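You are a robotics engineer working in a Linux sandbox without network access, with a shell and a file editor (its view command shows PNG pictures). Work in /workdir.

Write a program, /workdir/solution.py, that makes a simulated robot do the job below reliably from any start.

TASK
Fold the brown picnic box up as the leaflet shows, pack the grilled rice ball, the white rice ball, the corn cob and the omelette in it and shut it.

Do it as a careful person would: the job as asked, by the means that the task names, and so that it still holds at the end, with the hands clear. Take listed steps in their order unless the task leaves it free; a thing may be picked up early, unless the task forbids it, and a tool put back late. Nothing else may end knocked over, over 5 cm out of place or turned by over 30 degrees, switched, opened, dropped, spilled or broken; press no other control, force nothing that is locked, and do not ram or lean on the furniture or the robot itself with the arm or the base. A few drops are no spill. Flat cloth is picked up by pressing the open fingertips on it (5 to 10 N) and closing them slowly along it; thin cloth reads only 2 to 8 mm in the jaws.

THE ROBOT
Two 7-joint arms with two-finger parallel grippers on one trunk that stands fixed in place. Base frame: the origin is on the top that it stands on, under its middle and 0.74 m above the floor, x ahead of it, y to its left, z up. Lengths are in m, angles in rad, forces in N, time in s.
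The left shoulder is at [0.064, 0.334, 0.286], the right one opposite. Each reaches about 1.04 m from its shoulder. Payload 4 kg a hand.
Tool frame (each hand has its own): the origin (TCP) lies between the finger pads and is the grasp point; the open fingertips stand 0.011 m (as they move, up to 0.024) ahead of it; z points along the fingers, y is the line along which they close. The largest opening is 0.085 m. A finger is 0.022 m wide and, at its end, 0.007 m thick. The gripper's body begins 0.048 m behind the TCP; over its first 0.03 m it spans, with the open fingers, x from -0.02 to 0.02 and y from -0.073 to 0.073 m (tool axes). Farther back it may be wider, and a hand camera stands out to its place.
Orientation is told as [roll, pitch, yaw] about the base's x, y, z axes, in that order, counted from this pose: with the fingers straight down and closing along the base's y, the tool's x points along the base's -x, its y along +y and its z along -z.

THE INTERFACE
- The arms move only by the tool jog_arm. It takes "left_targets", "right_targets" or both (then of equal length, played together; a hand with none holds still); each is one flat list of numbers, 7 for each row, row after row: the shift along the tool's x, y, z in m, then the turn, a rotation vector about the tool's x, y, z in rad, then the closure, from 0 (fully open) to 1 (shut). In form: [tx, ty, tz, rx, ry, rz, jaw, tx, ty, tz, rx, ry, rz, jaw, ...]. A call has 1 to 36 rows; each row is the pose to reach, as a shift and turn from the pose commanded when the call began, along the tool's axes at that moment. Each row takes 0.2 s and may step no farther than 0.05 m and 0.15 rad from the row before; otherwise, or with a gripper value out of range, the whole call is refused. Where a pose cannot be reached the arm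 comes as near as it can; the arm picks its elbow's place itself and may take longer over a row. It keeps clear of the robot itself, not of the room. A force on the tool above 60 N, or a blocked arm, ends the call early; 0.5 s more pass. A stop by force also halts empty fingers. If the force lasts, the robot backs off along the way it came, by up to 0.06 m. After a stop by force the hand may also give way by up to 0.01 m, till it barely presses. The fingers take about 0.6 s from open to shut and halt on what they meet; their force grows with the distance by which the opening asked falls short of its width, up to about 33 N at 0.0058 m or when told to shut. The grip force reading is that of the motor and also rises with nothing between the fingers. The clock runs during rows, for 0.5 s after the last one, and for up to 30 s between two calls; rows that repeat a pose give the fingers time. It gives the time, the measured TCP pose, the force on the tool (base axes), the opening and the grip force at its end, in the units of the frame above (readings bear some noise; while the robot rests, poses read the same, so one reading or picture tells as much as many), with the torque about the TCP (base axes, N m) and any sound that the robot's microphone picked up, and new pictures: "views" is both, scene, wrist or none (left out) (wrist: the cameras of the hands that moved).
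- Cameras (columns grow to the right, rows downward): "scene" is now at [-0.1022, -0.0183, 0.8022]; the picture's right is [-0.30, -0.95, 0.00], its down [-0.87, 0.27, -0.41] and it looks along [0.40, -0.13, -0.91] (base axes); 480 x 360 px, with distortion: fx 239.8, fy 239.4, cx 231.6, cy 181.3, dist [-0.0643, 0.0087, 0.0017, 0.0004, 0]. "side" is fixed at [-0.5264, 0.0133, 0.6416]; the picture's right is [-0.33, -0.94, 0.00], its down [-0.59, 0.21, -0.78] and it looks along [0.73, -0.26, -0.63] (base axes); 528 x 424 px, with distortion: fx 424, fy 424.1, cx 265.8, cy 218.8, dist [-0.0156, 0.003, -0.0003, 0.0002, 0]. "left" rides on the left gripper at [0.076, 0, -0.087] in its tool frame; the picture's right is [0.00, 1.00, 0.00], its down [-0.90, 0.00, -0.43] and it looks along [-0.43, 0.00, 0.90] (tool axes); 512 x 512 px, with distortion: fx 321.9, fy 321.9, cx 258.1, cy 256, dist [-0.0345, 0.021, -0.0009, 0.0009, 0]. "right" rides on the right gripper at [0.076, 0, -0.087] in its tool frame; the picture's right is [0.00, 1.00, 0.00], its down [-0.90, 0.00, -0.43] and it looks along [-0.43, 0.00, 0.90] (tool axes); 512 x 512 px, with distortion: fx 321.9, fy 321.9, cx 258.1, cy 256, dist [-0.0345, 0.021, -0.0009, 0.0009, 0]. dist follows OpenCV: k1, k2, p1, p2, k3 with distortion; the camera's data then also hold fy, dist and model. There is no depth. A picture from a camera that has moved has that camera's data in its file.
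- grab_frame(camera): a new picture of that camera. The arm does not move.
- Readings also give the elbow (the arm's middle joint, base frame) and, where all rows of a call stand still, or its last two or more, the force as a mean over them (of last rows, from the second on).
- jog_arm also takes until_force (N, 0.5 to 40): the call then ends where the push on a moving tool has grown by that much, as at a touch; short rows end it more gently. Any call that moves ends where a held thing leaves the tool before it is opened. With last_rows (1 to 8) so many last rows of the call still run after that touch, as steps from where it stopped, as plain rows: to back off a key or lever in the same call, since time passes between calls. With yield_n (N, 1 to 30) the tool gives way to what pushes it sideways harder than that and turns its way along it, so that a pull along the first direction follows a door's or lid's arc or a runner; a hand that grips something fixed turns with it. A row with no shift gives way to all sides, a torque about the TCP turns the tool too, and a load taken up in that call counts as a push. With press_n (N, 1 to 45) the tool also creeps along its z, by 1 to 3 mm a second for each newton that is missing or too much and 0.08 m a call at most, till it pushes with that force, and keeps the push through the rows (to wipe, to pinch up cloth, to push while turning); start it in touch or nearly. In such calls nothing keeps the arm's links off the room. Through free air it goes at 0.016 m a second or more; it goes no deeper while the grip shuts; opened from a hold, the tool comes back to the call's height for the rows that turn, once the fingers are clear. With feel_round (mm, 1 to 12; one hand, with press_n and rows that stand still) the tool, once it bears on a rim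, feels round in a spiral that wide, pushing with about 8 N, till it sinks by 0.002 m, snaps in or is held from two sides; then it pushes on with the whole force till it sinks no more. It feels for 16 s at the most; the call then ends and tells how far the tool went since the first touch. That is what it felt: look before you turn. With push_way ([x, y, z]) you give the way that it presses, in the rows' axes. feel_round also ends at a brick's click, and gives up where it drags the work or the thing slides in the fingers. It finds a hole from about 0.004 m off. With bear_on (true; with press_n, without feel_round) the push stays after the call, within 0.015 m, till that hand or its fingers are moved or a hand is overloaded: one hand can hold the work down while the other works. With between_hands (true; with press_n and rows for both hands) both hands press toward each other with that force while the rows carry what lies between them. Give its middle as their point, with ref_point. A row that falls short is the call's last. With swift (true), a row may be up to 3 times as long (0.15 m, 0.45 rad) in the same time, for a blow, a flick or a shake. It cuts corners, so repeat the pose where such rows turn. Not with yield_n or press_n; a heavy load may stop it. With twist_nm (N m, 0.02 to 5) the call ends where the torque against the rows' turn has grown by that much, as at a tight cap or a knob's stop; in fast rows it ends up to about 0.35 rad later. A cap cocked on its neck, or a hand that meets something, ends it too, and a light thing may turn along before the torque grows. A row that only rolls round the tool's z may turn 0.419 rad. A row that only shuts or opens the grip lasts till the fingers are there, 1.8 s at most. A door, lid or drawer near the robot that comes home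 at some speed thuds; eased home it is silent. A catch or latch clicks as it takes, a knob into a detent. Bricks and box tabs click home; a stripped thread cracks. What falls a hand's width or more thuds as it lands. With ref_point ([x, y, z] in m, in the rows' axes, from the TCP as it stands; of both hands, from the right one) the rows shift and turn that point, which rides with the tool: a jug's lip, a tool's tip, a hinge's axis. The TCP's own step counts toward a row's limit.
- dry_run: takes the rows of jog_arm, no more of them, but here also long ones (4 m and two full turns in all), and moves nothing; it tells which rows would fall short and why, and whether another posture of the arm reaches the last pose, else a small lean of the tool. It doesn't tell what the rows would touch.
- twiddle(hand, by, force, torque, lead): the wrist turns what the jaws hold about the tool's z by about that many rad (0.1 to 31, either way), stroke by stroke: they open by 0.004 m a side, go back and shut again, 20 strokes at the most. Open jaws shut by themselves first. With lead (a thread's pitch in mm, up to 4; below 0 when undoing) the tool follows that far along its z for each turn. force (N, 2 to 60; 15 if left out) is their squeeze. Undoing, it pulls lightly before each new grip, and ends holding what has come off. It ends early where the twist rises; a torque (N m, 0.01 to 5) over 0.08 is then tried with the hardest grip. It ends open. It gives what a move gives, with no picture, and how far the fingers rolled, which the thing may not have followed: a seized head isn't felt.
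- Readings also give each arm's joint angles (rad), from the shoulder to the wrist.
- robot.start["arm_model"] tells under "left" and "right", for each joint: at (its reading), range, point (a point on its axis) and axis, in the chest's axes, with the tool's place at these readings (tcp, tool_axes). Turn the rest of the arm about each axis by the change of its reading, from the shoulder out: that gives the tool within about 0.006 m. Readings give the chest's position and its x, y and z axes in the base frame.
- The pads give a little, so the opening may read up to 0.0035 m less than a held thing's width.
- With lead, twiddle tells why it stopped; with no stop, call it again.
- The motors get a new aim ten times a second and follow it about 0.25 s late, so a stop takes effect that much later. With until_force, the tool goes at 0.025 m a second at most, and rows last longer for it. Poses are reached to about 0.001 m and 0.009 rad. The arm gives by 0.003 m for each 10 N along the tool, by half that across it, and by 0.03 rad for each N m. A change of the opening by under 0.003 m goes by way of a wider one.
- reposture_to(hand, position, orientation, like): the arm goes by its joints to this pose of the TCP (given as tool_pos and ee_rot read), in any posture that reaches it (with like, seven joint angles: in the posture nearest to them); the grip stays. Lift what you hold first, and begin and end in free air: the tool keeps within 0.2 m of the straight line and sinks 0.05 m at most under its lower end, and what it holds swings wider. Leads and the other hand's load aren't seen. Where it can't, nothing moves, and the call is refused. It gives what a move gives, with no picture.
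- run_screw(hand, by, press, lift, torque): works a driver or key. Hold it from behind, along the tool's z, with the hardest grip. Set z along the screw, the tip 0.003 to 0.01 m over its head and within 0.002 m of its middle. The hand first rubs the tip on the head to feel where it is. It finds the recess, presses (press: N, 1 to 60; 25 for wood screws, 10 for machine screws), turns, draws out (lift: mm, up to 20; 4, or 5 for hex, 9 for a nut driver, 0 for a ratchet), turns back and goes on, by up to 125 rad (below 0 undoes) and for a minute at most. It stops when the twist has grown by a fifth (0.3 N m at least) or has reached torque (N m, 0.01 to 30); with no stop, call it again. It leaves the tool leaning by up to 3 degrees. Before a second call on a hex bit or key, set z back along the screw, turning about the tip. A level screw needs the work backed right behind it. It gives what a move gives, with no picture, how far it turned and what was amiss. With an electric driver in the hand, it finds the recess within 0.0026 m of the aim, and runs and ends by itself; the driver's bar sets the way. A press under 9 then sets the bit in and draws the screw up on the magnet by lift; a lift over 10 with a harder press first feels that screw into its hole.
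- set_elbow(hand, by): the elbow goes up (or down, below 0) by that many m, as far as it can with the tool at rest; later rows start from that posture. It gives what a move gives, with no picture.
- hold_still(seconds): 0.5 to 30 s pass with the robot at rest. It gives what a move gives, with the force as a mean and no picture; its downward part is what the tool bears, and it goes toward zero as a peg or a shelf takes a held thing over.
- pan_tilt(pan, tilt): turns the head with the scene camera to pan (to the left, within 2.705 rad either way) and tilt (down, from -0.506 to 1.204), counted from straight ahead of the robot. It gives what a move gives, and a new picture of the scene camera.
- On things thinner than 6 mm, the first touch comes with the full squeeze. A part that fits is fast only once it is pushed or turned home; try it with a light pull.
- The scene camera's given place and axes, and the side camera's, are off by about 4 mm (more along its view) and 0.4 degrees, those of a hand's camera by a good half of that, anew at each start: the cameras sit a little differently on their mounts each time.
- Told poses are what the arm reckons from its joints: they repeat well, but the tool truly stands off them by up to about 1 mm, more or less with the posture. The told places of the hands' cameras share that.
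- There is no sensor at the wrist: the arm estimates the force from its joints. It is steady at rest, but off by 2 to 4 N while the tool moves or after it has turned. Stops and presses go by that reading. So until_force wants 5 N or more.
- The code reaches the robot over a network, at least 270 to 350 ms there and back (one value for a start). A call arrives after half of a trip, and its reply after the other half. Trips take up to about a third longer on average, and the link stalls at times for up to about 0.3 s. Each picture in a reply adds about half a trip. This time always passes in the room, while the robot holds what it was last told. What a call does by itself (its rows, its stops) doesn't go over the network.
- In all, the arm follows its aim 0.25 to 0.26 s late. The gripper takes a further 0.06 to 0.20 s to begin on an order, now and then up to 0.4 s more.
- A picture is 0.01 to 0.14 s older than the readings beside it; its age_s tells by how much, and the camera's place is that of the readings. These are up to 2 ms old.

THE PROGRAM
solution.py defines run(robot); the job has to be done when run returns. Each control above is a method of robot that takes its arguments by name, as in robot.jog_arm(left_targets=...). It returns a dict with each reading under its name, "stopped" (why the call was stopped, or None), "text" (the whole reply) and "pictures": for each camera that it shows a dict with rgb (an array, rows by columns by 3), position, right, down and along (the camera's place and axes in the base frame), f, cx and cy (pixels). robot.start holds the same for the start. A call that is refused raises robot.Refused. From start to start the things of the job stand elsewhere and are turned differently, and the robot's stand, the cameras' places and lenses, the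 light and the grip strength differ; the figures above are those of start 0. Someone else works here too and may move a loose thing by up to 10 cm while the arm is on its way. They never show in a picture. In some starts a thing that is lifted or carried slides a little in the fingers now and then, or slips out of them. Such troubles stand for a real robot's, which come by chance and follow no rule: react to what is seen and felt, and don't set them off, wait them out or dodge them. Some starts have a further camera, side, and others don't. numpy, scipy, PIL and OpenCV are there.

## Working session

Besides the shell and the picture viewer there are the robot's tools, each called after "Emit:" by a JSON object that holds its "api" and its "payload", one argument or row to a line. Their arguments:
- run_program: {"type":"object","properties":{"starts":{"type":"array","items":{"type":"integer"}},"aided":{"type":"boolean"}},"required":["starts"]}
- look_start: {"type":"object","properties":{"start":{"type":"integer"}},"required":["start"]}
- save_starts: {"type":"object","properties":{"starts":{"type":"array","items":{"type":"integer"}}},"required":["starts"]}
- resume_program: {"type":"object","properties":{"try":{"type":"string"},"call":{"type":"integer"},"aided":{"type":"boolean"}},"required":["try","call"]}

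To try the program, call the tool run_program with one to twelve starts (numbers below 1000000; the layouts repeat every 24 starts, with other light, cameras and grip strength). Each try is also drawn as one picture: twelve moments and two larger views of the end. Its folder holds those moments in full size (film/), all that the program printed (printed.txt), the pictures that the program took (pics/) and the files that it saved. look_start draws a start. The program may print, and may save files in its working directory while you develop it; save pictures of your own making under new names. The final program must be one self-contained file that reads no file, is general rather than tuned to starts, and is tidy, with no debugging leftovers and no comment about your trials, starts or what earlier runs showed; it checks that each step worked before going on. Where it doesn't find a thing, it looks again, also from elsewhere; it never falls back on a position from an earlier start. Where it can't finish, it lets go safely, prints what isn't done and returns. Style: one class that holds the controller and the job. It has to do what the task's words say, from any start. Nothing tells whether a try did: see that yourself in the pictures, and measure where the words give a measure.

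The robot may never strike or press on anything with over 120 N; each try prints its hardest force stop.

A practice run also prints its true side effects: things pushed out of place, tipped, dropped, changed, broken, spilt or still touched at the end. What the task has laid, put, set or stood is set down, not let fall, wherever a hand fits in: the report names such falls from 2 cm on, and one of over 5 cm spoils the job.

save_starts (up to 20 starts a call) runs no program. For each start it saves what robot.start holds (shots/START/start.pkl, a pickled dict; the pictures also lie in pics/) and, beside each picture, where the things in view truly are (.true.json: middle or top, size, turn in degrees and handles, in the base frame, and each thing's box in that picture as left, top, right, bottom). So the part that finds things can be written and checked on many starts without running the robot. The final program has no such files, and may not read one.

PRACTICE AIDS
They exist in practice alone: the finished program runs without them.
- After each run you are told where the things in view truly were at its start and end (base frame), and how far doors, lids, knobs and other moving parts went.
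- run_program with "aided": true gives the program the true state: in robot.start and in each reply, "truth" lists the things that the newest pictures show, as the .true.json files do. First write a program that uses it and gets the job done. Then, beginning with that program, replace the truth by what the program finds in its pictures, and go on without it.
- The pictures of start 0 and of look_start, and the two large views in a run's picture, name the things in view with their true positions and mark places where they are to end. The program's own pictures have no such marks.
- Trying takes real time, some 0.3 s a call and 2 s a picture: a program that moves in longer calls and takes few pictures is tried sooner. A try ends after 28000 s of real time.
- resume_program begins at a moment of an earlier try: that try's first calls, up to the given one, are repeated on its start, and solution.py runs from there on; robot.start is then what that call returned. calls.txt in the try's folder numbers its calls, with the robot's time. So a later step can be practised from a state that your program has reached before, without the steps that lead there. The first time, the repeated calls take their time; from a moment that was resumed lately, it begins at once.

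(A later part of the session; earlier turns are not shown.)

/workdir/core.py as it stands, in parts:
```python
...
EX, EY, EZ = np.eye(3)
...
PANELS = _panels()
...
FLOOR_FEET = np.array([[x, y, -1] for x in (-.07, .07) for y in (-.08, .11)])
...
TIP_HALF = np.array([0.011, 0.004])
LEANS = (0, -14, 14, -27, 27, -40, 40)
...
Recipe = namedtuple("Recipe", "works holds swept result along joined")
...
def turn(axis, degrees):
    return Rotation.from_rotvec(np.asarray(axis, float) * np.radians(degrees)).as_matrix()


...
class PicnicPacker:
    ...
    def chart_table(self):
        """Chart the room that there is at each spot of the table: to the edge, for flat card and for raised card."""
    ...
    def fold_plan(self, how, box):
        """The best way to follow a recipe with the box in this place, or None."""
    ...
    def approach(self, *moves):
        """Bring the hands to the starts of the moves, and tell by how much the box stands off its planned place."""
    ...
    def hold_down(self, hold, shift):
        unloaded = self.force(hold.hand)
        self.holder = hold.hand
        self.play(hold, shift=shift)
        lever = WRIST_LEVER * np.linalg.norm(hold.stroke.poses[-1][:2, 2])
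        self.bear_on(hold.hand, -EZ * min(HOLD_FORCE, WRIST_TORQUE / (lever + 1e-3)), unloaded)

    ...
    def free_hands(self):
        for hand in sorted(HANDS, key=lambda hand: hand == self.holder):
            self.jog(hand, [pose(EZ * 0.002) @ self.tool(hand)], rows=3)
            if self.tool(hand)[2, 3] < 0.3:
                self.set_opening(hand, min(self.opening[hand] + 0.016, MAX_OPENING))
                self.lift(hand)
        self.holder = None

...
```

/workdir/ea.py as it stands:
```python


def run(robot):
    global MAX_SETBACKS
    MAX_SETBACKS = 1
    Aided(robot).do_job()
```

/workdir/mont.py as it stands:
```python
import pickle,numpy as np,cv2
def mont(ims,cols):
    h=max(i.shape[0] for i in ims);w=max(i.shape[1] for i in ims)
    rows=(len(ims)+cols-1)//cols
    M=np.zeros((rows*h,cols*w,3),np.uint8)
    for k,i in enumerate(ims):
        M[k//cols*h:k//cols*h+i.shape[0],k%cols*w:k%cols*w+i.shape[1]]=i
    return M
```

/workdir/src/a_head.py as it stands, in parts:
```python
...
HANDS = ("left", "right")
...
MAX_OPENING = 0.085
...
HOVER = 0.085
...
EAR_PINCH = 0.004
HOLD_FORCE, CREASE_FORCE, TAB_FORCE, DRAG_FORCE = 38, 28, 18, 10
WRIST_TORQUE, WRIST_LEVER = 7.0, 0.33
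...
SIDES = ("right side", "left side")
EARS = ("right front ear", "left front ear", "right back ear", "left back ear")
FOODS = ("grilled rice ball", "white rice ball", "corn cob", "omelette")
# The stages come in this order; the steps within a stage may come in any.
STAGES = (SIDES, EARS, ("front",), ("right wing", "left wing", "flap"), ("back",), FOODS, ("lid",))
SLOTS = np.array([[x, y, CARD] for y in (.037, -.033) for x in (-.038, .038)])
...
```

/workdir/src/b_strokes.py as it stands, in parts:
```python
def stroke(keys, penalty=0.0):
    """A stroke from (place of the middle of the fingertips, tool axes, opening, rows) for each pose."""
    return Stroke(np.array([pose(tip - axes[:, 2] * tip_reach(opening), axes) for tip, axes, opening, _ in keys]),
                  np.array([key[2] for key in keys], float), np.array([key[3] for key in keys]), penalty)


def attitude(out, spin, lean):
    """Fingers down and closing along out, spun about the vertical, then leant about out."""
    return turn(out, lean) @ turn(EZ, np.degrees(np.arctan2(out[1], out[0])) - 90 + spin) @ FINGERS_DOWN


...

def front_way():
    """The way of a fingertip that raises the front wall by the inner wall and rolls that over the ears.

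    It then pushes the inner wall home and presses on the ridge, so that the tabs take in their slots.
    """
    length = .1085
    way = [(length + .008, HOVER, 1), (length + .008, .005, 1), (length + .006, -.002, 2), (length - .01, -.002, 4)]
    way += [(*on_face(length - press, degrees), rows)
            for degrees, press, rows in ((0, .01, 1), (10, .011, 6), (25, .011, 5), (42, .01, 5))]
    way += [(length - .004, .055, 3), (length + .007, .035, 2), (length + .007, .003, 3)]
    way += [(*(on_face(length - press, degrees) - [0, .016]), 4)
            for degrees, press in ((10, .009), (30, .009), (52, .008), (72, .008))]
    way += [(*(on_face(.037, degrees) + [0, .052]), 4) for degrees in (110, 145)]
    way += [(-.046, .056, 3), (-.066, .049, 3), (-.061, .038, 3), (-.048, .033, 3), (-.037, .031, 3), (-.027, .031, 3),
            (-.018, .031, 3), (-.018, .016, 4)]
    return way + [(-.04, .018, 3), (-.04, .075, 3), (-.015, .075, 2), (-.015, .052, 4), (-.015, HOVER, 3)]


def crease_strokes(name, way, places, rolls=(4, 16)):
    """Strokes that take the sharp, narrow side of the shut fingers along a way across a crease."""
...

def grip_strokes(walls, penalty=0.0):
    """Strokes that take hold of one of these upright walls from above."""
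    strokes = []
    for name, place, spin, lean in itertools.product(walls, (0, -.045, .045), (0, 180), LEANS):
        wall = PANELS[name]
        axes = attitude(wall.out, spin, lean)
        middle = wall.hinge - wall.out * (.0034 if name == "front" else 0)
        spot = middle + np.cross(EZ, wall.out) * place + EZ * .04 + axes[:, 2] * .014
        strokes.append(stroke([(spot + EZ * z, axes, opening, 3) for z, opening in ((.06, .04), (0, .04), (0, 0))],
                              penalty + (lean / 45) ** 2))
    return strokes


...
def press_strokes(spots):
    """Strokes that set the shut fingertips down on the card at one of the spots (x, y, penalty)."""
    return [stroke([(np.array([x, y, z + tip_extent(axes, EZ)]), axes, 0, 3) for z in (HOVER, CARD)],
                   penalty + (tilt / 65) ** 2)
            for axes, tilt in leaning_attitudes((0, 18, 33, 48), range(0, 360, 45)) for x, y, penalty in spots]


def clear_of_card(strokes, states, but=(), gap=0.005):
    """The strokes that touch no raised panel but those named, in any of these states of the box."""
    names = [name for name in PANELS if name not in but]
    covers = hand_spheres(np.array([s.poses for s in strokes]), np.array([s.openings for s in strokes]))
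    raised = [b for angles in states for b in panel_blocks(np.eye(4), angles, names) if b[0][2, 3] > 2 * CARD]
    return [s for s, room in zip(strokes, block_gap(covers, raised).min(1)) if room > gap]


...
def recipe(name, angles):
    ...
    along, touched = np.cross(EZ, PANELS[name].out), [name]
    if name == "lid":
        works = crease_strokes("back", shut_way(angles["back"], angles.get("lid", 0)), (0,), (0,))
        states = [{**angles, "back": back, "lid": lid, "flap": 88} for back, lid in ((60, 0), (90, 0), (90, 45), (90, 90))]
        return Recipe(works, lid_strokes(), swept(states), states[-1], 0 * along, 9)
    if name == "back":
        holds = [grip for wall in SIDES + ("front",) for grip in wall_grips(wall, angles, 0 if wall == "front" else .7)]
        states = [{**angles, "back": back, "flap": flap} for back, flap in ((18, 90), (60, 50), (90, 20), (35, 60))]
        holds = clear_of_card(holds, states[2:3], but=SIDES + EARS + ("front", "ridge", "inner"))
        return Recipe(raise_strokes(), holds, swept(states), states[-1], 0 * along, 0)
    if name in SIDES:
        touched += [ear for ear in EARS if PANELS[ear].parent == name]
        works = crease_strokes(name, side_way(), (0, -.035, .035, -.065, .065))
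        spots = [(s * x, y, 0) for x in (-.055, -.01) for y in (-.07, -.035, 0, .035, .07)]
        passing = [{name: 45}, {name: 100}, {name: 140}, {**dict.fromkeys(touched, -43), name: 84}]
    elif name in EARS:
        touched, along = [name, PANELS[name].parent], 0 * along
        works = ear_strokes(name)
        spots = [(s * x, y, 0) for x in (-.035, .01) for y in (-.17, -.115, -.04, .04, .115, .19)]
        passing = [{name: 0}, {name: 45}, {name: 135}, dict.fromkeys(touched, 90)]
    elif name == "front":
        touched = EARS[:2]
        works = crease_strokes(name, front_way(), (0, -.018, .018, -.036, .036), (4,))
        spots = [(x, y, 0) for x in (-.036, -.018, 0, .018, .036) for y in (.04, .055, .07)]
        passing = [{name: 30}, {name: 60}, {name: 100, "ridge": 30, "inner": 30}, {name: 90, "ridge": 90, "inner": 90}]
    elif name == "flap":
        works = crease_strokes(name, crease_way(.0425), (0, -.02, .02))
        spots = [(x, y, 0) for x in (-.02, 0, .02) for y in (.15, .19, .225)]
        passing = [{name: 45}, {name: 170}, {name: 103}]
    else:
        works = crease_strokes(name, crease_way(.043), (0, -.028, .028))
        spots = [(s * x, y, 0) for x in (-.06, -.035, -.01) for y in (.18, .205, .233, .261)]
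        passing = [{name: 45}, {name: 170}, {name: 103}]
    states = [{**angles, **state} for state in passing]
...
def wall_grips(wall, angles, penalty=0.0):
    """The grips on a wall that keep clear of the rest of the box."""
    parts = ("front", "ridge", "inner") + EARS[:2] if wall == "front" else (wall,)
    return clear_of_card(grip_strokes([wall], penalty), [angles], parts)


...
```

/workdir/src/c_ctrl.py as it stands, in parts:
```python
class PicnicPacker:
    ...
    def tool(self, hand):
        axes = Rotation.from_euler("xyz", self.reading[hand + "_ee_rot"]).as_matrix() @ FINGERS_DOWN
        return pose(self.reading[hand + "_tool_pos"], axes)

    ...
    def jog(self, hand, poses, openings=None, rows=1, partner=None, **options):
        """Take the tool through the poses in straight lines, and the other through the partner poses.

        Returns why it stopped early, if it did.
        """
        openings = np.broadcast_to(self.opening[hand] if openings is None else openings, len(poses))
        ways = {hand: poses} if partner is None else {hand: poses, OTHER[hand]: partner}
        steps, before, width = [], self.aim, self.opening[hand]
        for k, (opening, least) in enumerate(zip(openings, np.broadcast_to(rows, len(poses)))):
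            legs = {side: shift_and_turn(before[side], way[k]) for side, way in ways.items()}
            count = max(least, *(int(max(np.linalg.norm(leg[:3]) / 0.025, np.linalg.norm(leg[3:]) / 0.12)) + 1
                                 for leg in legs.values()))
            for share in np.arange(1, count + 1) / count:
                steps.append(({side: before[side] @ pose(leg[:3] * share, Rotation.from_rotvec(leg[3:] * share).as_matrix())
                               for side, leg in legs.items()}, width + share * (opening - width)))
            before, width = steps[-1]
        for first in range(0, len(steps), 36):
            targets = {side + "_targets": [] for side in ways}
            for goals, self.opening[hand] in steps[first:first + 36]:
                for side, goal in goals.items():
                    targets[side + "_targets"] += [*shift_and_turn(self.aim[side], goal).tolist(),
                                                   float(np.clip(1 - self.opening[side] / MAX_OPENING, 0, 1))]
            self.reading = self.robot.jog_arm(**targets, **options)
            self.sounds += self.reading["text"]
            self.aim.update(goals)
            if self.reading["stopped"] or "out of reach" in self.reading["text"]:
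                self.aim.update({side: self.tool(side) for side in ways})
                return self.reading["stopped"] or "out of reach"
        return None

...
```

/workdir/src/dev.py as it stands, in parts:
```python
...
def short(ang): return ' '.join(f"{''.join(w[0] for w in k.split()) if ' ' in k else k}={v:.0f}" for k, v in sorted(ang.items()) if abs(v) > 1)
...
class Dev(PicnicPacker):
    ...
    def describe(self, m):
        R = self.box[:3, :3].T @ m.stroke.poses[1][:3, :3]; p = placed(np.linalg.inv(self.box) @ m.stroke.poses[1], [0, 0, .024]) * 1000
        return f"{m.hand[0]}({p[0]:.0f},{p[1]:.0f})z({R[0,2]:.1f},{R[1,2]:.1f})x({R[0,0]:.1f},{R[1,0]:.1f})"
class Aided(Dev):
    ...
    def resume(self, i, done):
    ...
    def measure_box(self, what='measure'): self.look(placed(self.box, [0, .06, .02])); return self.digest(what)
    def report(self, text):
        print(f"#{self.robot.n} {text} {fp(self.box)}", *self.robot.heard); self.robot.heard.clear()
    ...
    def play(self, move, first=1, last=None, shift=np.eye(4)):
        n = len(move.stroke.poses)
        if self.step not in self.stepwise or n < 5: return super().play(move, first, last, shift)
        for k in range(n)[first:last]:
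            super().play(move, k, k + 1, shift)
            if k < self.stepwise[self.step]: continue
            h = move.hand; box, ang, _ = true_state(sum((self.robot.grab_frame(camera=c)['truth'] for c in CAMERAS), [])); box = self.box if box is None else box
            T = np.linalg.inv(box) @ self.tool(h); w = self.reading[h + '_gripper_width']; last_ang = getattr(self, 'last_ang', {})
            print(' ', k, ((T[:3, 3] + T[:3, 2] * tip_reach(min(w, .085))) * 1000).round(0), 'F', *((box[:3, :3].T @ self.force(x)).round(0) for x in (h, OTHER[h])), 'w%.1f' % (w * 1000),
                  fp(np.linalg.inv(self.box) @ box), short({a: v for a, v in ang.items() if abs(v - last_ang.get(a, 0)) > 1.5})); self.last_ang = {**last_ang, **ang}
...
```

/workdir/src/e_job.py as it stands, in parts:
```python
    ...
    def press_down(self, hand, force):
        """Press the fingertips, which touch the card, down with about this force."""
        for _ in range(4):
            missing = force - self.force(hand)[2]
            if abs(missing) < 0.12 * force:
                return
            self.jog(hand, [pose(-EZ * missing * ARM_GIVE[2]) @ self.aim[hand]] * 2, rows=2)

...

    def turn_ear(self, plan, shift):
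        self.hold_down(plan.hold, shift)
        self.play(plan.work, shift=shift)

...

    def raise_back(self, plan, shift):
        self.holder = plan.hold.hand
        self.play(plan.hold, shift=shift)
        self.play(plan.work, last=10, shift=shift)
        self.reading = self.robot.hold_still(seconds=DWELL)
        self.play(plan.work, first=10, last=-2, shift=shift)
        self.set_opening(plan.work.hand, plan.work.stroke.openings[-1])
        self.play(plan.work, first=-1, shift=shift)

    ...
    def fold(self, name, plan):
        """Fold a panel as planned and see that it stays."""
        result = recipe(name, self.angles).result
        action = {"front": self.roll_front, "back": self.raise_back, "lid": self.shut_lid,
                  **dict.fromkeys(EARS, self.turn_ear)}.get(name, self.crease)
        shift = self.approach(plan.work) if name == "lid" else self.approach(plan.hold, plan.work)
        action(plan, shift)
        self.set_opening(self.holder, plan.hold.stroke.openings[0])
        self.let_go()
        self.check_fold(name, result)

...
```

```bash
cd /workdir
cat > er.py <<'EOF'


def tuck_strokes(way):
    wall = PANELS["front"]; strokes = []
    for place, spin, lean in itertools.product((0, -.03, .03), (0, 180), LEANS):
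        axes = attitude(wall.out, spin, lean)
        origin = wall.hinge * [1, 1, 0] + EX * place + EZ * TIP_HALF[0] * abs(axes[2, 0])
        strokes.append(stroke([(origin + wall.out * (u - opening / 2) + EZ * z, axes, opening, rows) for u, z, opening, rows in way], (lean / 45) ** 2 + 4 * abs(place)))
    return strokes

def run(robot):
    d = Aided(robot); d.resume(5, 'rs ls rfe lfe rbe lbe'); name = 'front'; d.stepwise = {name: 2}; d.step = name
    print(short(d.angles))
    way = [(.056, .11, .085, 1), (.056, .028, .085, 3), (.02, .034, .085, 3), (.001, .04, .085, 3), (.001, .044, .064, 3), (.001, .044, .054, 3),
           (.001, .03, .053, 3), (.001, .018, .047, 3), (.001, .006, .038, 3), (.001, .006, .028, 3), (.001, .006, .022, 3), (.001, .006, .016, 3), (.001, .006, .01, 3), (.001, .006, 0, 4), (.011, .006, .03, 4), (.011, .075, .03, 3)]
    d.free_hands(); d.measure_box(); print(short(d.angles))
    holds = clear_of_card(press_strokes([(x, y, 0) for x in (-.03, 0, .03) for y in (.07, .115, .16)]), [d.angles])
    how = Recipe(tuck_strokes(way), holds, FLOOR_FEET, {}, EX, 0)
    d.chart_table(); plan = d.fold_plan(how, d.box); print(plan.cost, d.describe(plan.work), d.describe(plan.hold))
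    shift = d.approach(plan.hold, plan.work); d.hold_down(plan.hold, shift); print('held', d.robot.n)
    try: d.play(plan.work, shift=shift)
    except Trouble as t: print(t)
    d.report('end')
EOF
sed -i "s/'w%.1f' % (w \* 1000),/'w%.1f g%.0f' % (w * 1000, self.reading[h + '_grip_force']),/" src/dev.py
./mk er.py; tail -3 runs/048_start5/calls.txt; tail -12 runs/048_start5/printed.txt
```

```text
248 445.2 s grab_frame
249 445.7 s grab_frame
250 446.3 s grab_frame
  20 [ -1. -49.  35.] F [4. 6. 5.] [ 6. -3. 36.] w0.0 (-0.1,2.0,0.1) inner=44 ridge=89
  21 [ -0. -58.  32.] F [5. 6. 2.] [ 6. -3. 35.] w0.0 (-0.3,1.6,0.1) inner=66
  22 [ -1. -62.  34.] F [ 6. 15.  6.] [ 6. -6. 34.] w0.0 (-0.3,-0.3,0.1) inner=74
  23 [ -1. -63.  35.] F [ 6. 23. 10.] [  5. -14.  29.] w0.0 (-0.0,-4.7,0.1) 
  24 [ -0. -61.  27.] F [ 4. 28. 32.] [  5. -16.  29.] w0.0 (-0.2,-5.0,0.1) 
  25 [ -0. -53.  20.] F [ 3. -0.  3.] [  4. -15.  29.] w0.0 (-0.0,-4.8,0.0) inner=68 ridge=86
  26 [ -0. -54.  78.] F [ 5. -1.  2.] [  4. -14.  29.] w0.0 (0.0,-4.6,0.1) front=51 inner=43 ridge=51
  27 [  1. -83.  77.] F [ 4. -1.  2.] [  5. -12.  30.] w0.0 (-0.3,-4.0,0.2) front=44
  28 [  0. -83.  54.] F [ 7. -1.  4.] [  4. -11.  30.] w0.0 (-0.2,-3.8,0.2) front=29 inner=58 ridge=69
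  29 [ -0. -83.  87.] F [ 6. -1.  1.] [  4. -11.  30.] w0.0 (0.0,-3.5,0.1) front=40 inner=43 ridge=51
#104 front 0.4 r(0,-214)z(-0.2,-0.1)x(-0.0,-1.0) l(0,70)z(0.0,-0.3)x(1.0,-0.0) -> front=41 inner=43 ridge=51 drift(2.9,6.5,0.2) (321.3,-295.7,43.3)
BAD front
```

Emit:
{"api": "resume_program", "payload": {
  "try": "048",
  "call": 250,
  "aided": true
}}

```text
refused: try: one of 039_start5, 040_start5, 041_start5, 042_start5, 043_start5, 044_start5, 045_start13, 045_start5, 045_start18, 046_start13, 047_start5, 048_start5
```

Emit:
{"api": "resume_program", "payload": {
  "try": "048_start5",
  "call": 250,
  "aided": true
}}

```text
start 5: the program ran to its end; ended at 502 s after 49 calls; force stops 0; side effects: picnic front is still touched; picnic roll is still touched; picnic back is still touched; picnic lid is still touched; picnic inner is still touched; picture: runs/049_start5/film.png
truly, at the start (base frame, m): brown picnic box middle [0.32, -0.366, 0.002], turned 67.0 degrees; grilled rice ball middle [0.591, -0.538, 0.025], turned 5.0 degrees; brown picnic box inside top [0.318, -0.365, 0.003], turned 67.0 degrees; white rice ball middle [0.662, -0.392, 0.025], turned -33.0 degrees; corn cob middle [0.626, -0.469, 0.026], turned -25.0 degrees; omelette middle [0.693, -0.322, 0.023], turned -19.0 degrees; leaflet middle [0.484, -0.069, 0.133], turned -47.0 degrees; brown picnic box inner wall middle [0.476, -0.431, 0.002], turned to -0.0 degrees (shut 90.0, open 0.0); brown picnic box wall top middle [0.45, -0.42, 0.002], turned to -0.0 degrees (shut 90.0, open 0.0); brown picnic box left front ear middle [0.38, -0.513, 0.002], turned to -0.0 degrees (shut 90.0, open 0.0); brown picnic box front wall middle [0.423, -0.409, 0.002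], turned to -0.0 degrees (shut 90.0, open 0.0); pale serving board middle [0.642, -0.433, 0.006], turned -25.0 degrees; brown picnic box left side middle [0.276, -0.469, 0.002], turned to 0.0 degrees (shut 90.0, open 0.0); brown picnic box right front ear middle [0.467, -0.306, 0.002], turned to -0.0 degrees (shut 90.0, open 0.0); brown picnic box right side middle [0.363, -0.262, 0.002], turned to 0.0 degrees (shut 90.0, open 0.0); brown picnic box left back ear middle [0.173, -0.426, 0.002], turned to 0.0 degrees (shut 90.0, open 0.0)
truly, at the end (base frame, m): brown picnic box middle [0.306, -0.28, 0.005], turned 43.0 degrees; grilled rice ball middle [0.591, -0.538, 0.025], turned 5.0 degrees; brown picnic box inside top [0.305, -0.279, 0.006], turned 43.0 degrees; white rice ball middle [0.662, -0.392, 0.025], turned -33.0 degrees; corn cob middle [0.626, -0.469, 0.026], turned -25.0 degrees; omelette middle [0.693, -0.322, 0.023], turned -19.0 degrees; brown picnic box right front ear middle [0.404, -0.301, 0.032], turned to 89.9 degrees (shut 90.0, open 0.0); brown picnic box front wall middle [0.374, -0.352, 0.03], turned to 60.2 degrees (shut 90.0, open 0.0); brown picnic box inner wall middle [0.364, -0.342, 0.058], turned to 88.1 degrees (shut 90.0, open 0.0); brown picnic box wall top middle [0.382, -0.36, 0.056], turned to 33.0 degrees (shut 90.0, open 0.0); brown picnic box back wall middle [0.229, -0.198, 0.002], turned to 0.8 degrees (shut 90.0, open 0.0); brown picnic box right back ear middle [0.29, -0.179, 0.027], turned to 89.0 degrees (shut 90.0, open 0.0); brown picnic box left front ear middle [0.322, -0.379, 0.032], turned to 89.4 degrees (shut 90.0, open 0.0); brown picnic box lid middle [0.156, -0.121, 0.002], turned to 0.8 degrees (shut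 90.0, open 0.0); brown picnic box right side middle [0.368, -0.221, 0.03], turned to 91.4 degrees (shut 90.0, open 0.0); brown picnic box left back ear middle [0.207, -0.258, 0.027], turned to 89.4 degrees (shut 90.0, open 0.0)
truly, parts that move: brown picnic box inner wall turns from 90 (shut) to 0 (open) degrees: -0 at the start, -0.3 to 88.1 on the way, 88.1 at the end; brown picnic box wall top turns from 90 (shut) to 0 (open) degrees: -0 at the start, -0.4 to 91.4 on the way, 33 at the end; brown picnic box left front ear turns from 90 (shut) to 0 (open) degrees: -0 at the start, -0 to 90.1 on the way, 89.4 at the end; brown picnic box front wall turns from 90 (shut) to 0 (open) degrees: -0 at the start, -0 to 90.5 on the way, 60.2 at the end; brown picnic box left side turns from 90 (shut) to 0 (open) degrees: 0 at the start, 0 to 91.9 on the way, 91.4 at the end; brown picnic box right front ear turns from 90 (shut) to 0 (open) degrees: -0 at the start, -0 to 90.6 on the way, 89.9 at the end; brown picnic box right side turns from 90 (shut) to 0 (open) degrees: 0 at the start, 0 to 91.4 on the way, 91.4 at the end; brown picnic box left back ear turns from 90 (shut) to 0 (open) degrees: 0 at the start, 0 to 89.7 on the way, 89.4 at the end
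front=41 inner=43 lbe=90 lfe=90 ls=91 ridge=51 rbe=89 rfe=90 rs=91
front=41 inner=43 lbe=90 lfe=90 ls=91 ridge=51 rbe=89 rfe=90 rs=91
0.1732039650618365 r(30,-100)z(0.0,0.0)x(-1.0,-0.0) l(30,160)z(0.0,0.0)x(0.7,0.7)
held 27
  2 [ 30. -64.  35.] F [ 3. -4.  1.] [ 3. -0. 38.] w85.3 g1 (-0.1,-0.1,-0.0) front=68 inner=43 lfe=90 ridge=51 rbe=89 rfe=90 rs=91
  3 [ 30. -46.  40.] F [ 0. -4.  0.] [ 3. -0. 38.] w85.3 g1 (0.0,0.3,0.1) front=89
  4 [ 30. -57.  44.] F [ 1. -2. -0.] [ 3.  0. 38.] w64.3 g1 (-0.1,0.8,0.0) front=87
  5 [ 30. -62.  44.] F [ 1. -3.  0.] [ 3. -0. 37.] w56.8 g10 (-0.0,0.8,0.0) inner=61 ridge=38
  6 [ 30. -62.  33.] F [-1. -3.  8.] [ 3.  0. 37.] w56.4 g13 (-0.1,0.0,-0.1) front=87 ridge=43
the right hand was stopped (stopped in row 3 (right hand): the held thing left the tool; the commanded pose is now the measured one)
#49 end (321.3,-296.0,43.3) 49:STOP stopped in row 3 (right hand): the held thing left the tool; the comma
```

```bash
cd /workdir; ls runs/049_start5/film runs/049_start5/pics | tail -30; cat sh.py
```

```text
322_scene.json
322_scene.png
323_left.json
323_left.png
324_right.json
324_right.png
326_scene.json
326_scene.png
327_left.json
327_left.png
328_right.json
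328_right.png
330_scene.json
330_scene.png
331_left.json
331_left.png
332_right.json
332_right.png
334_scene.json
334_scene.png
335_left.json
335_left.png
336_right.json
336_right.png
338_scene.json
338_scene.png
339_left.json
339_left.png
340_right.json
340_right.png
import sys,glob
from mont import *
# sh.py run pattern cols scale [start end]
fs=sorted(glob.glob(f'runs/{sys.argv[1]}*/{sys.argv[2]}.png'))
if len(sys.argv)>5: fs=eval('fs['+sys.argv[5]+']')
sc=float(sys.argv[4]);ims=[]
for f in fs:
    i=cv2.resize(cv2.imread(f),None,fx=sc,fy=sc,interpolation=cv2.INTER_AREA if sc<1 else cv2.INTER_CUBIC);cv2.putText(i,f.split('/')[-1][:-4],(3,14),0,.5,(0,0,255),1);ims.append(i)
cv2.imwrite('v/a.png',mont(ims,int(sys.argv[3])))
```

View /workdir/runs/049_start5/film.png

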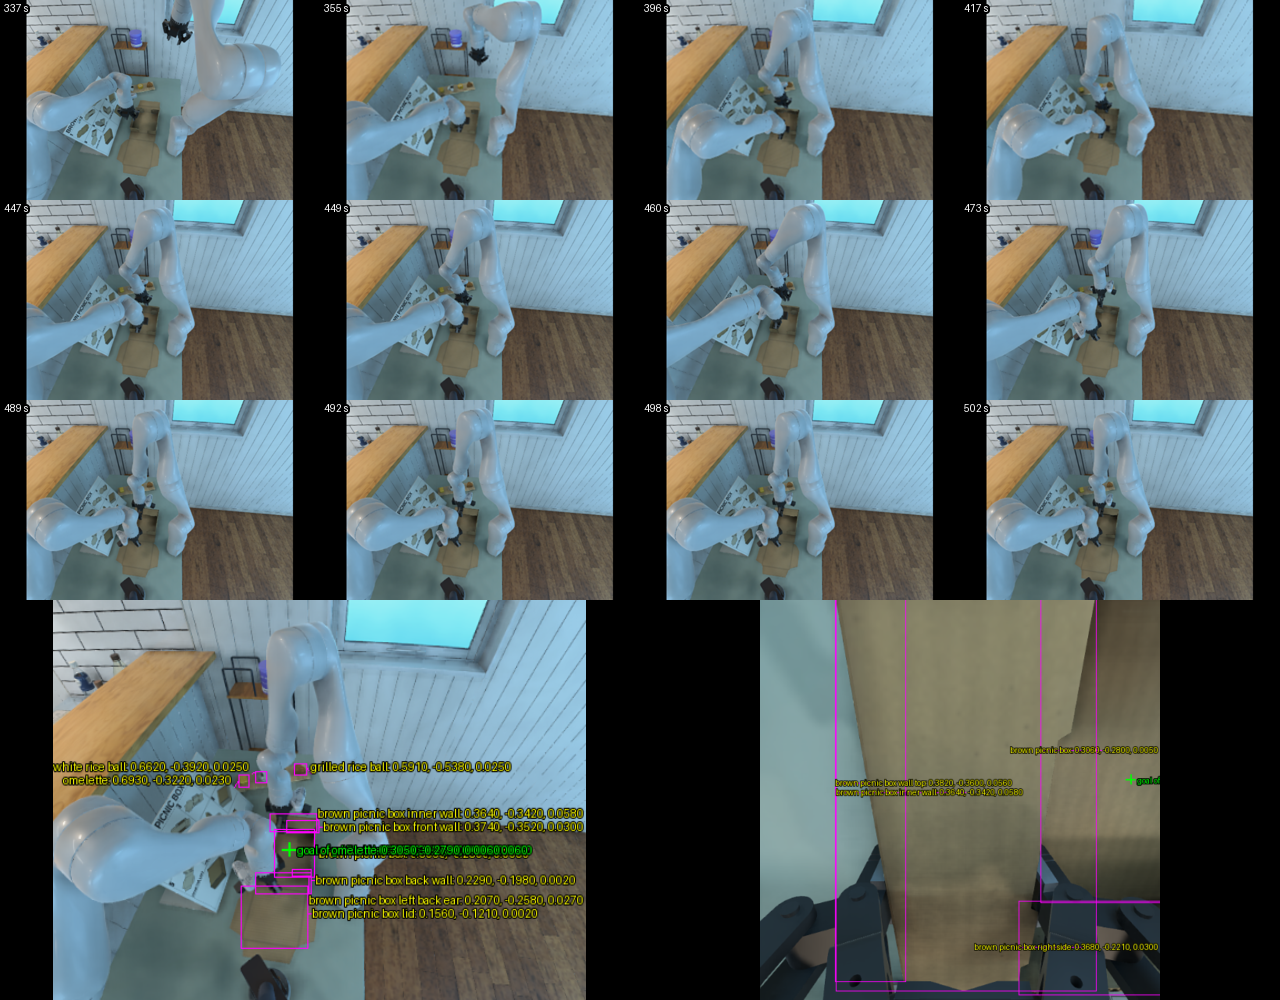

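```bash
cd /workdir; cat > er.py <<'EOF'


def tuck_strokes(way):
    wall = PANELS["front"]; strokes = []
    for place, spin, lean in itertools.product((0, -.03, .03), (0, 180), LEANS):
        keys = []
        for u, z, opening, roll, rows in way:
            axes = turn(EX, roll) @ attitude(wall.out, spin, lean)
            tip = wall.hinge * [1, 1, 0] + EX * place + wall.out * u + EZ * (z + TIP_HALF[0] * abs(axes[2, 0]))
            keys.append((tip + turn(EX, roll)[:, 1] * opening / 2, axes, opening, rows))
        strokes.append(stroke(keys, (lean / 45) ** 2 + 4 * abs(place)))
    return strokes

class T(Aided):
    def jog(self, *a, **k):
        s = super().jog(*a, **k)
        if s and 'left the tool' in s: s = super().jog(*a, **k)
        return s

def run(robot):
    d = T(robot); d.resume(5, 'rs ls rfe lfe rbe lbe'); name = 'front'; d.stepwise = {name: 2}; d.step = name
    way = [(.056, .1, .085, 25, 1), (.056, .02, .085, 25, 3), (.02, .028, .085, 25, 3), (.001, .033, .085, 25, 3), (.001, .033, .056, 25, 3),
           (.001, .02, .051, 25, 3), (.001, .012, .042, 22, 3), (.001, .01, .034, 12, 3), (.001, .007, .027, 0, 3),
           (.001, .007, .022, 0, 3), (.001, .007, .019, 0, 3), (.001, .007, .016, 0, 3), (.001, .007, .012, 0, 3), (.001, .007, 0, 0, 4), (.011, .007, .03, 0, 4), (.011, .075, .03, 0, 3)]
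    d.free_hands(); d.measure_box(); print(short(d.angles))
    holds = clear_of_card(press_strokes([(x, y, 0) for x in (-.03, 0, .03) for y in (.07, .115, .16)]), [d.angles])
    how = Recipe(tuck_strokes(way), holds, FLOOR_FEET, {}, EX, 0)
    d.chart_table(); plan = d.fold_plan(how, d.box); print(plan.cost, d.describe(plan.work), d.describe(plan.hold))
    shift = d.approach(plan.hold, plan.work); d.hold_down(plan.hold, shift); print('held', d.robot.n)
    try: d.play(plan.work, shift=shift)
    except Trouble as t: print(t)
    d.report('end')
EOF
./mk er.py
```

```text
(no output)
```

Emit:
{"api": "resume_program", "payload": {
  "try": "048_start5",
  "call": 250,
  "aided": true
}}

```text
start 5: the program ran to its end; ended at 537 s after 86 calls; force stops 0; side effects: picnic lid is still touched; picture: runs/050_start5/film.png
truly, at the start (base frame, m): brown picnic box middle [0.32, -0.366, 0.002], turned 67.0 degrees; grilled rice ball middle [0.591, -0.538, 0.025], turned 5.0 degrees; brown picnic box inside top [0.318, -0.365, 0.003], turned 67.0 degrees; white rice ball middle [0.662, -0.392, 0.025], turned -33.0 degrees; corn cob middle [0.626, -0.469, 0.026], turned -25.0 degrees; omelette middle [0.693, -0.322, 0.023], turned -19.0 degrees; leaflet middle [0.484, -0.069, 0.133], turned -47.0 degrees; brown picnic box inner wall middle [0.476, -0.431, 0.002], turned to -0.0 degrees (shut 90.0, open 0.0); brown picnic box wall top middle [0.45, -0.42, 0.002], turned to -0.0 degrees (shut 90.0, open 0.0); brown picnic box left front ear middle [0.38, -0.513, 0.002], turned to -0.0 degrees (shut 90.0, open 0.0); brown picnic box front wall middle [0.423, -0.409, 0.002], turned to -0.0 degrees (shut 90.0, open 0.0); pale serving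 board middle [0.642, -0.433, 0.006], turned -25.0 degrees; brown picnic box left side middle [0.276, -0.469, 0.002], turned to 0.0 degrees (shut 90.0, open 0.0); brown picnic box right front ear middle [0.467, -0.306, 0.002], turned to -0.0 degrees (shut 90.0, open 0.0); brown picnic box right side middle [0.363, -0.262, 0.002], turned to 0.0 degrees (shut 90.0, open 0.0); brown picnic box left back ear middle [0.173, -0.426, 0.002], turned to 0.0 degrees (shut 90.0, open 0.0)
truly, at the end (base frame, m): brown picnic box middle [0.324, -0.299, 0.002], turned 43.0 degrees; grilled rice ball middle [0.591, -0.538, 0.025], turned 5.0 degrees; brown picnic box inside top [0.323, -0.298, 0.003], turned 43.0 degrees; white rice ball middle [0.662, -0.392, 0.025], turned -33.0 degrees; corn cob middle [0.626, -0.469, 0.026], turned -25.0 degrees; omelette middle [0.693, -0.322, 0.023], turned -19.0 degrees; brown picnic box wall top middle [0.381, -0.36, 0.054], turned to 73.7 degrees (shut 90.0, open 0.0); brown picnic box back wall middle [0.247, -0.217, 0.002], turned to -0.3 degrees (shut 90.0, open 0.0); brown picnic box lid middle [0.174, -0.139, 0.002], turned to 0.2 degrees (shut 90.0, open 0.0); brown picnic box inner wall middle [0.379, -0.357, 0.029], turned to 105.2 degrees (shut 90.0, open 0.0); brown picnic box front wall middle [0.384, -0.362, 0.027], turned to 89.7 degrees (shut 90.0, open 0.0); brown picnic box right front ear middle [0.423, -0.321, 0.026], turned to 89.6 degrees (shut 90.0, open 0.0); brown picnic box right back ear middle [0.309, -0.199, 0.027], turned to 88.9 degrees (shut 90.0, open 0.0); brown picnic box left back ear middle [0.225, -0.277, 0.027], turned to 89.2 degrees (shut 90.0, open 0.0); brown picnic box right lid wing middle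 [0.246, -0.067, 0.002], turned to 0.4 degrees (shut 90.0, open 0.0); brown picnic box left lid wing middle [0.097, -0.207, 0.002], turned to 0.3 degrees (shut 90.0, open 0.0)
truly, parts that move: brown picnic box inner wall turns from 90 (shut) to 0 (open) degrees: -0 at the start, -0 to 109.2 on the way, 105.2 at the end; brown picnic box wall top turns from 90 (shut) to 0 (open) degrees: -0 at the start, -0 to 87.6 on the way, 73.7 at the end; brown picnic box left front ear turns from 90 (shut) to 0 (open) degrees: -0 at the start, -0 to 90 on the way, 89.6 at the end; brown picnic box front wall turns from 90 (shut) to 0 (open) degrees: -0 at the start, -0 to 90 on the way, 89.7 at the end; brown picnic box left side turns from 90 (shut) to 0 (open) degrees: 0 at the start, 0 to 91.4 on the way, 91.3 at the end; brown picnic box right front ear turns from 90 (shut) to 0 (open) degrees: -0 at the start, -0 to 90.4 on the way, 89.6 at the end; brown picnic box right side turns from 90 (shut) to 0 (open) degrees: 0 at the start, 0 to 91.4 on the way, 91.4 at the end; brown picnic box left back ear turns from 90 (shut) to 0 (open) degrees: 0 at the start, 0 to 89.5 on the way, 89.2 at the end
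front=41 inner=43 lbe=90 lfe=90 ls=91 ridge=51 rbe=89 rfe=90 rs=91
0.1096482930663468 r(-0,-99)z(-0.0,0.4)x(-1.0,-0.0) l(-0,160)z(0.0,0.0)x(-0.7,-0.7)
held 27
  2 [  0. -68.  46.] F [ 1. -1. -1.] [ 3. -2. 34.] w85.3 g0 (-0.2,-0.2,-0.0) front=59 inner=43 lbe=90 lfe=90 ls=91 ridge=51 rbe=89 rfe=90
  3 [  0. -50.  51.] F [ 0. -4.  1.] [ 3. -2. 34.] w85.3 g1 (-0.2,0.0,-0.1) front=88 rs=91
  4 [  0. -63.  45.] F [ 1. -2.  0.] [ 3. -2. 33.] w56.8 g1 (-0.2,-0.1,-0.1) 
  5 [ -0. -66.  31.] F [ 1. -3.  1.] [ 3. -2. 34.] w49.6 g2 (-0.2,-0.2,-0.0) front=86 inner=51 ridge=63
  6 [ -0. -69.  21.] F [ 2. -1.  4.] [ 3. -1. 34.] w42.5 g2 (-0.1,-0.2,0.0) inner=56 ridge=74
  7 [  1. -72.  13.] F [ 1. -1.  1.] [ 4. -3.  3.] w33.7 g1 (-0.4,0.2,-0.1) inner=66 ridge=81
  8 [  0. -76.   7.] F [ 2. -1.  1.] [ 2. -2.  2.] w27.2 g2 (0.1,1.2,-0.0) inner=72 ridge=88
  9 [  0. -79.   8.] F [ 1. -1.  3.] [ 3. -3.  2.] w17.7 g16 (0.6,0.7,0.1) inner=85 ridge=79
  10 [ -0. -78.   7.] F [ 4. -0. -0.] [ 4. -3.  2.] w20.1 g2 (0.0,0.0,-0.1) inner=93 ridge=74
  11 [ -0. -80.   7.] F [ 2. -0.  0.] [ 5. -4.  1.] w17.3 g7 (0.2,0.2,-0.0) inner=95
  12 [ -0. -81.   7.] F [ 2. -1.  0.] [ 4. -4. -0.] w14.3 g11 (0.3,-0.3,0.2) inner=103 ridge=71
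  13 [  0. -83.   7.] F [3. 1. 1.] [ 5. -3. -1.] w9.2 g21 (0.2,-4.0,-0.0) inner=109
  14 [ -1. -79.   8.] F [ 2. -0. -0.] [ 5. -3. -0.] w29.6 g0 (0.3,-4.0,-0.0) inner=106 ridge=73
  15 [ -1. -78.  75.] F [ 1. -1.  0.] [ 4. -4. -2.] w29.6 g0 (0.2,-4.1,0.0) 
#86 end (321.3,-296.0,43.3) 49:STOP stopped in row 3 (right hand): the held thing left the tool; the comma 62:STOP stopped in row 3 (right hand): the held thing left the tool; the comma
```

```bash
cd /workdir
python3 - <<'EOF'
import re
p='src/b_strokes.py'; s=open(p).read()
s=s.replace('''def front_way():
    """The way of a fingertip that raises the front wall by the inner wall and rolls that over the ears.

    It then pushes the inner wall home and presses on the ridge, so that the tabs take in their slots.
    """''','''def roll_way():
    """The way of a fingertip that raises the front wall by the inner wall and rolls that over the ears."""''')
s=s.replace('''    way += [(-.046, .056, 3), (-.066, .049, 3), (-.061, .038, 3), (-.048, .033, 3), (-.037, .031, 3), (-.027, .031, 3),
            (-.018, .031, 3), (-.018, .016, 4)]
    return way + [(-.04, .018, 3), (-.04, .075, 3), (-.015, .075, 2), (-.015, .052, 4), (-.015, HOVER, 3)]
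''','''    return way + [(-.04, .056, 3), (-.044, .043, 3), (-.041, .033, 3), (-.035, .028, 3), (-.04, .055, 4), (-.03, .1, 5)]
''')
s=s.replace('''def grip_strokes(walls''','''def tuck_strokes():
    """Strokes that take the rolled front wall between the fingers, pinch it shut and press its tabs into their slots."""
    wall = PANELS["front"]
    # Outward place and height of the outer fingertip, opening, roll, rows.
    way = [(.056, .1, MAX_OPENING, 25, 1), (.056, .02, MAX_OPENING, 25, 3), (.02, .028, MAX_OPENING, 25, 3),
           (.001, .033, MAX_OPENING, 25, 3), (.001, .033, .054, 25, 4), (.001, .02, .05, 25, 3), (.001, .012, .042, 22, 3),
           (.001, .01, .034, 12, 3), (.001, .007, .027, 0, 3), (-.0034, .007, 0, 0, 8), (.011, .007, .03, 0, 4),
           (.011, .072, .03, 0, 3), (-.006, .072, 0, 0, 4), (-.006, .054, 0, 0, 4), (-.006, HOVER, 0, 0, 3)]
    strokes = []
    for place, spin, lean in itertools.product((0, -.025, .025), (0, 180), LEANS):
        keys = []
        for u, z, opening, roll, rows in way:
            axes = turn(EX, roll) @ attitude(wall.out, spin, lean)
            tip = wall.hinge * [1, 1, 0] + EX * place + wall.out * u + EZ * (z + TIP_HALF[0] * abs(axes[2, 0]))
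            keys.append((tip + turn(EX, roll)[:, 1] * opening / 2, axes, opening, rows))
        strokes.append(stroke(keys, (lean / 40) ** 2 + 6 * abs(place)))
    return strokes


def grip_strokes(walls''')
s=s.replace('''    elif name == "front":
        touched = EARS[:2]
        works = crease_strokes(name, front_way(), (0, -.018, .018, -.036, .036), (4,))
        spots = [(x, y, 0) for x in (-.036, -.018, 0, .018, .036) for y in (.04, .055, .07)]
        passing = [{name: 30}, {name: 60}, {name: 100, "ridge": 30, "inner": 30}, {name: 90, "ridge": 90, "inner": 90}]
''','''    elif name == "inner":
        touched = EARS[:2]
        works = crease_strokes("front", roll_way(), (0, -.018, .018, -.036, .036), (4,))
        spots = [(x, y, 0) for x in (-.036, -.018, 0, .018, .036) for y in (.04, .055, .07)]
        passing = [dict(zip(FRONT, state)) for state in ((30, 0, 0), (60, 0, 0), (100, 30, 30), (90, 70, 20), (48, 51, 40))]
    elif name == "front":
        touched, along = EARS[:2] + FRONT, 0 * along
        works = tuck_strokes()
        spots = [(x, y, 0) for x in (-.04, 0, .04) for y in (.06, .115, .16, .21)]
        passing = [dict(zip(FRONT, state)) for state in ((90, 51, 40), (90, 90, 90))]
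''')
s=s.replace('''but=SIDES + EARS + ("front", "ridge", "inner"))''','''but=SIDES + EARS + FRONT)''').replace('''parts = ("front", "ridge", "inner") + EARS[:2] if''','''parts = FRONT + EARS[:2] if''')
open(p,'w').write(s)
p='src/a_head.py'; s=open(p).read()
s=s.replace('''FOODS = ("grilled''','''FRONT = ("front", "ridge", "inner")
FOODS = ("grilled''').replace('''EARS, ("front",), ("right wing"''','''EARS, ("inner",), ("front",), ("right wing"''')
s=s.replace("HOLD_FORCE, CREASE_FORCE, TAB_FORCE, DRAG_FORCE = 38, 28, 18, 10","HOLD_FORCE, CREASE_FORCE, TAB_FORCE, DRAG_FORCE = 38, 28, 26, 10")
open(p,'w').write(s)
p='src/c_ctrl.py'; s=open(p).read()
s=s.replace('''                self.aim.update({side: self.tool(side) for side in ways})''','''                self.aim.update({side: self.tool(side) for side in (HANDS if self.reading["stopped"] else ways)})''')
open(p,'w').write(s)
p='src/e_job.py'; s=open(p).read()
a=s.index('    def turn_ear('); b=s.index('    def raise_back(')
s=s[:a]+'''    def sweep(self, plan, shift):
        self.hold_down(plan.hold, shift)
        self.play(plan.work, shift=shift)

    def tuck_front(self, plan, shift):
        work = plan.work
        self.hold_down(plan.hold, shift)
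        self.play(work, last=5, shift=shift)
        for key in range(5, len(work.joints) - 1):
            try:
                self.play(work, key, key + 1, shift)
            except Trouble as trouble:
                # When the wall gives way between the fingers, the robot takes that for a lost grip.
                if "left the tool" not in str(trouble):
                    raise
                self.play(work, key, key + 1, shift)
        self.press_down(work.hand, TAB_FORCE)
        self.play(work, first=-1, shift=shift)

'''+s[b:]
s=s.replace('''{"front": self.roll_front, "back": self.raise_back, "lid": self.shut_lid,
                  **dict.fromkeys(EARS, self.turn_ear)}''','''{"front": self.tuck_front, "back": self.raise_back, "lid": self.shut_lid,
                  **dict.fromkeys(EARS + ("inner",), self.sweep)}''')
open(p,'w').write(s)
EOF
./mk ea.py; export OMP_NUM_THREADS=1 OPENBLAS_NUM_THREADS=1; cat sim.py; (timeout 500 python3 sim.py "[5]" > /tmp/s5.txt 2>&1 &) ; timeout 500 python3 sim.py "[18]" | tail -30; cat /tmp/s5.txt | tail -30
```

```text
"""offline kinematic run of the whole job: sim.py first last [seed]"""
from lib import *
import lib,sys
from tr import start,truth
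class Fake:
    Refused=ZeroDivisionError
    def __init__(s,i): s.start=dict(start(i)); s.r=dict(s.start); s.calls=0
    def put(s,h,q):
        T=s.d.forward(h,q[None])[0][0]
        s.r=dict(s.r); s.r.update({h+'_joint angles':q,h+'_tool_pos':T[:3,3],h+'_ee_rot':Rotation.from_matrix(T[:3,:3]@FINGERS_DOWN).as_euler('xyz'),'stopped':None,'text':''})
    def reposture_to(s,hand,like,**k): s.calls+=1; s.put(hand,np.array(like)); return s.r
    def hold_still(s,**k): s.calls+=1; return s.r
    def jog_arm(s,**k):
        s.calls+=1
        for h in HANDS:
            if h+'_targets' in k:
                q=np.array(s.r[h+'_joint angles'])[None]
                for row in np.reshape(k[h+'_targets'],(-1,7)):
                    q,ok=s.d.tracked(h,q,(s.d.aim[h]@pose(row[:3],Rotation.from_rotvec(row[3:6]).as_matrix()))[None])
                    if s.d.joint_room(h,q)[0]<-.04: s.d.log.append('LIMIT'); break
                s.put(h,q[0])
        return s.r
class Sim(Dev):
    def survey(s):
        s.layout(s.i); T=truth(s.i)
        for k,n in enumerate(FOODS):
            s.foods[n]=true_food(n,T[n]) if n in T else true_food(n,{'centre':placed(s.board,(0,(-.12,.04,-.04,.12)[k],0)),'yaw':yaw_of(s.board)+(30,-8,0,6)[k],'foot_top_z':(.012,.038)})
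    def measure_box(s): pass
    def bear_on(s,*a): pass
    def press_down(s,*a): pass
    def check_fold(s,name,result):
        s.angles=result; s.box=flat_pose(*(place_of(s.box)+s.random.normal(size=3)*[.003,.003,.7]))
    def recover(s): s.log.append('RECOVER'); s.let_go()
    def withdraw(s): pass
    def choose(s,names):
        n,p=PicnicPacker.choose(s,names); s.log.append(f"{''.join(w[0] for w in n.split()) if ' ' in n else n[:4]}:{p.work.hand[0]}{p.cost:.1f}"); s.trace.append((n,place_of(s.box),dict(s.angles))); return n,p
    def shift_box(s,way): s.log.append('>'); PicnicPacker.shift_box(s,way)
    fold=PicnicPacker.fold; pack=PicnicPacker.pack
    def look_at_food(s,name,hand): return True
    def check_packed(s,*a): pass
    def check_grip(s,*a): pass
def make(i,seed=0):
    r=Fake(i); d=r.d=Sim(r); d.i=i; d.log=[]; d.trace=[]; d.random=np.random.default_rng(seed); return d
if __name__=='__main__':
  for i in eval(sys.argv[1]):
    t=time.time(); d=make(i,int(sys.argv[2]) if len(sys.argv)>2 else 0); d.do_job()
    print(i,' '.join(d.log),'| calls',d.robot.calls,'t',round(time.time()-t),flush=True)
    pickle.dump(d.trace,open(f'v/trace{i}.pkl','wb'))
Trying again: the hands cannot get at the lid.
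Trying again: the hands cannot get at the lid.
Trying again: the hands cannot get at the lid.
Trying again: the hands cannot get at the lid.
Stopped: the hands cannot get at the lid. Not done: lid.
18 rs:l0.8 ls:r0.6 rbe:l0.1 lfe:r0.2 rfe:r0.2 > lbe:l0.6 inne:r0.4 fron:r0.1 flap:l0.3 rw:r0.5 lw:l0.8 > back:l0.3 cc:r0.2 wrb:r0.3 omel:r0.3 grb:r0.3 RECOVER RECOVER RECOVER RECOVER | calls 183 t 37
```

```bash
cd /workdir; sleep 20; cat /tmp/s5.txt; cat plot.py; cat t5.py
```

```text
Trying again: the hands cannot get at the lid.
Trying again: the hands cannot get at the lid.
Trying again: the hands cannot get at the lid.
Trying again: the hands cannot get at the lid.
Stopped: the hands cannot get at the lid. Not done: lid.
5 ls:r0.5 rs:l0.9 rbe:l0.1 lfe:r0.1 rfe:r0.2 lbe:r0.8 inne:r0.4 fron:r0.2 > flap:l0.3 lw:r0.9 > rw:l1.8 > back:r0.4 cc:r0.3 grb:r0.3 wrb:r0.4 omel:r0.6 RECOVER RECOVER RECOVER RECOVER | calls 210 t 52
from lib import *
from mont import mont
import cv2
def draw(L, boxes=(), S=330, label=''):
    T=flat_pose(*L['table']); Ti=np.linalg.inv(T)
    im=np.full((int(.9*S),int(1.36*S),3),255,np.uint8)
    def px(p):
        p=placed(Ti,np.atleast_2d(p)); return np.stack([(.68-p[:,1])*S,(.45-p[:,0])*S],-1).round().astype(np.int32)
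    def rect(F,a,b,c,th=1): cv2.polylines(im,[px(placed(F,[[a[0],a[1],0],[b[0],a[1],0],[b[0],b[1],0],[a[0],b[1],0]]))],True,c,th)
    rect(T,(-.35,-.6),(.35,.6),(0,150,0))
    rect(flat_pose(*L['leaflet']),(-.21,0),(.21,.19),(200,0,0))
    rect(flat_pose(*L['board']),(-.05,-.16),(.05,.16),(0,150,200),2)
    for p in ((.064,.334,0),(.064,-.334,0)): cv2.circle(im,tuple(px(p)[0].tolist()),int(.05*S),(0,0,0),2)
    rect(np.eye(4),(-.1,-.03),(.075,.03),(0,0,0)); rect(np.eye(4),(-.042,-.042),(.042,.042),(0,0,0),2)
    for B,ang,c in [(flat_pose(*L['box']),{},(40,80,140))]+list(boxes):
        fr=panel_frames(ang)
        for n,p in PANELS.items(): cv2.polylines(im,[px(placed(B@fr[n],p.outline))],True,c,1)
    cv2.putText(im,label,(3,14),0,.5,(0,0,255),1)
    return im
if __name__=='__main__':
    cv2.imwrite('v/a.png',mont([draw(LAY[i],label=str(i),S=300) for i in range(24)],4))
from sim import *
for i in (7,11):
    name='front'
    d=make(i); d.survey(); d.chart_table()
    for n in [x for st in STAGES for x in st]:
        if n==name: break
        d.angles=recipe(n,d.angles).result
    how=recipe(name,d.angles); pts=card_points([d.angles]); r=np.random.default_rng(0); out=[]
    P=np.concatenate([np.c_[p,np.full(len(p),y)] for y in yaw_of(d.box)+np.arange(-90,90,2) for p in [d.box[:2,3]+r.uniform(-.25,.25,(600,2))] for p in [p[(d.box_room(p,y,pts)>.012)&(d.box_room(p,y,how.swept)>.006)&(p[:,1]<.3)]]]); r.shuffle(P)
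    print(len(P),P.min(0),P.max(0))
    for p in P[:25]:
        d.box=B=flat_pose(*p); W=d.moves(how.works,B); H=d.moves(how.holds,B); best=(-1,)
        for h in HANDS:
            HH=[m for m in H if m.hand!=h]
            for w in [m for m in W if m.hand==h][::3] if HH else []:
                g=sphere_gap(np.array([m.spheres[-1] for m in HH]),w.spheres[17:24:2]); k=g.argmax()
                if g[k]>best[0]:
                    a,b=HH[k].spheres[-1],w.spheres[21]; D=np.linalg.norm(a[:,None,:3]-b[:,:3],axis=-1)-a[:,None,3]-b[:,3]
                    best=(round(float(g[k]),3),d.describe(w),d.describe(HH[k]),[int(x) for x in np.unravel_index(D.argmin(),D.shape)])
        out.append((best[0],p.round(2),[sum(m.hand==h for m in L) for L in (W,H) for h in HANDS],*best[1:]))
    for o in sorted(out,key=lambda o:-o[0])[:12:2]: print(*o)
```

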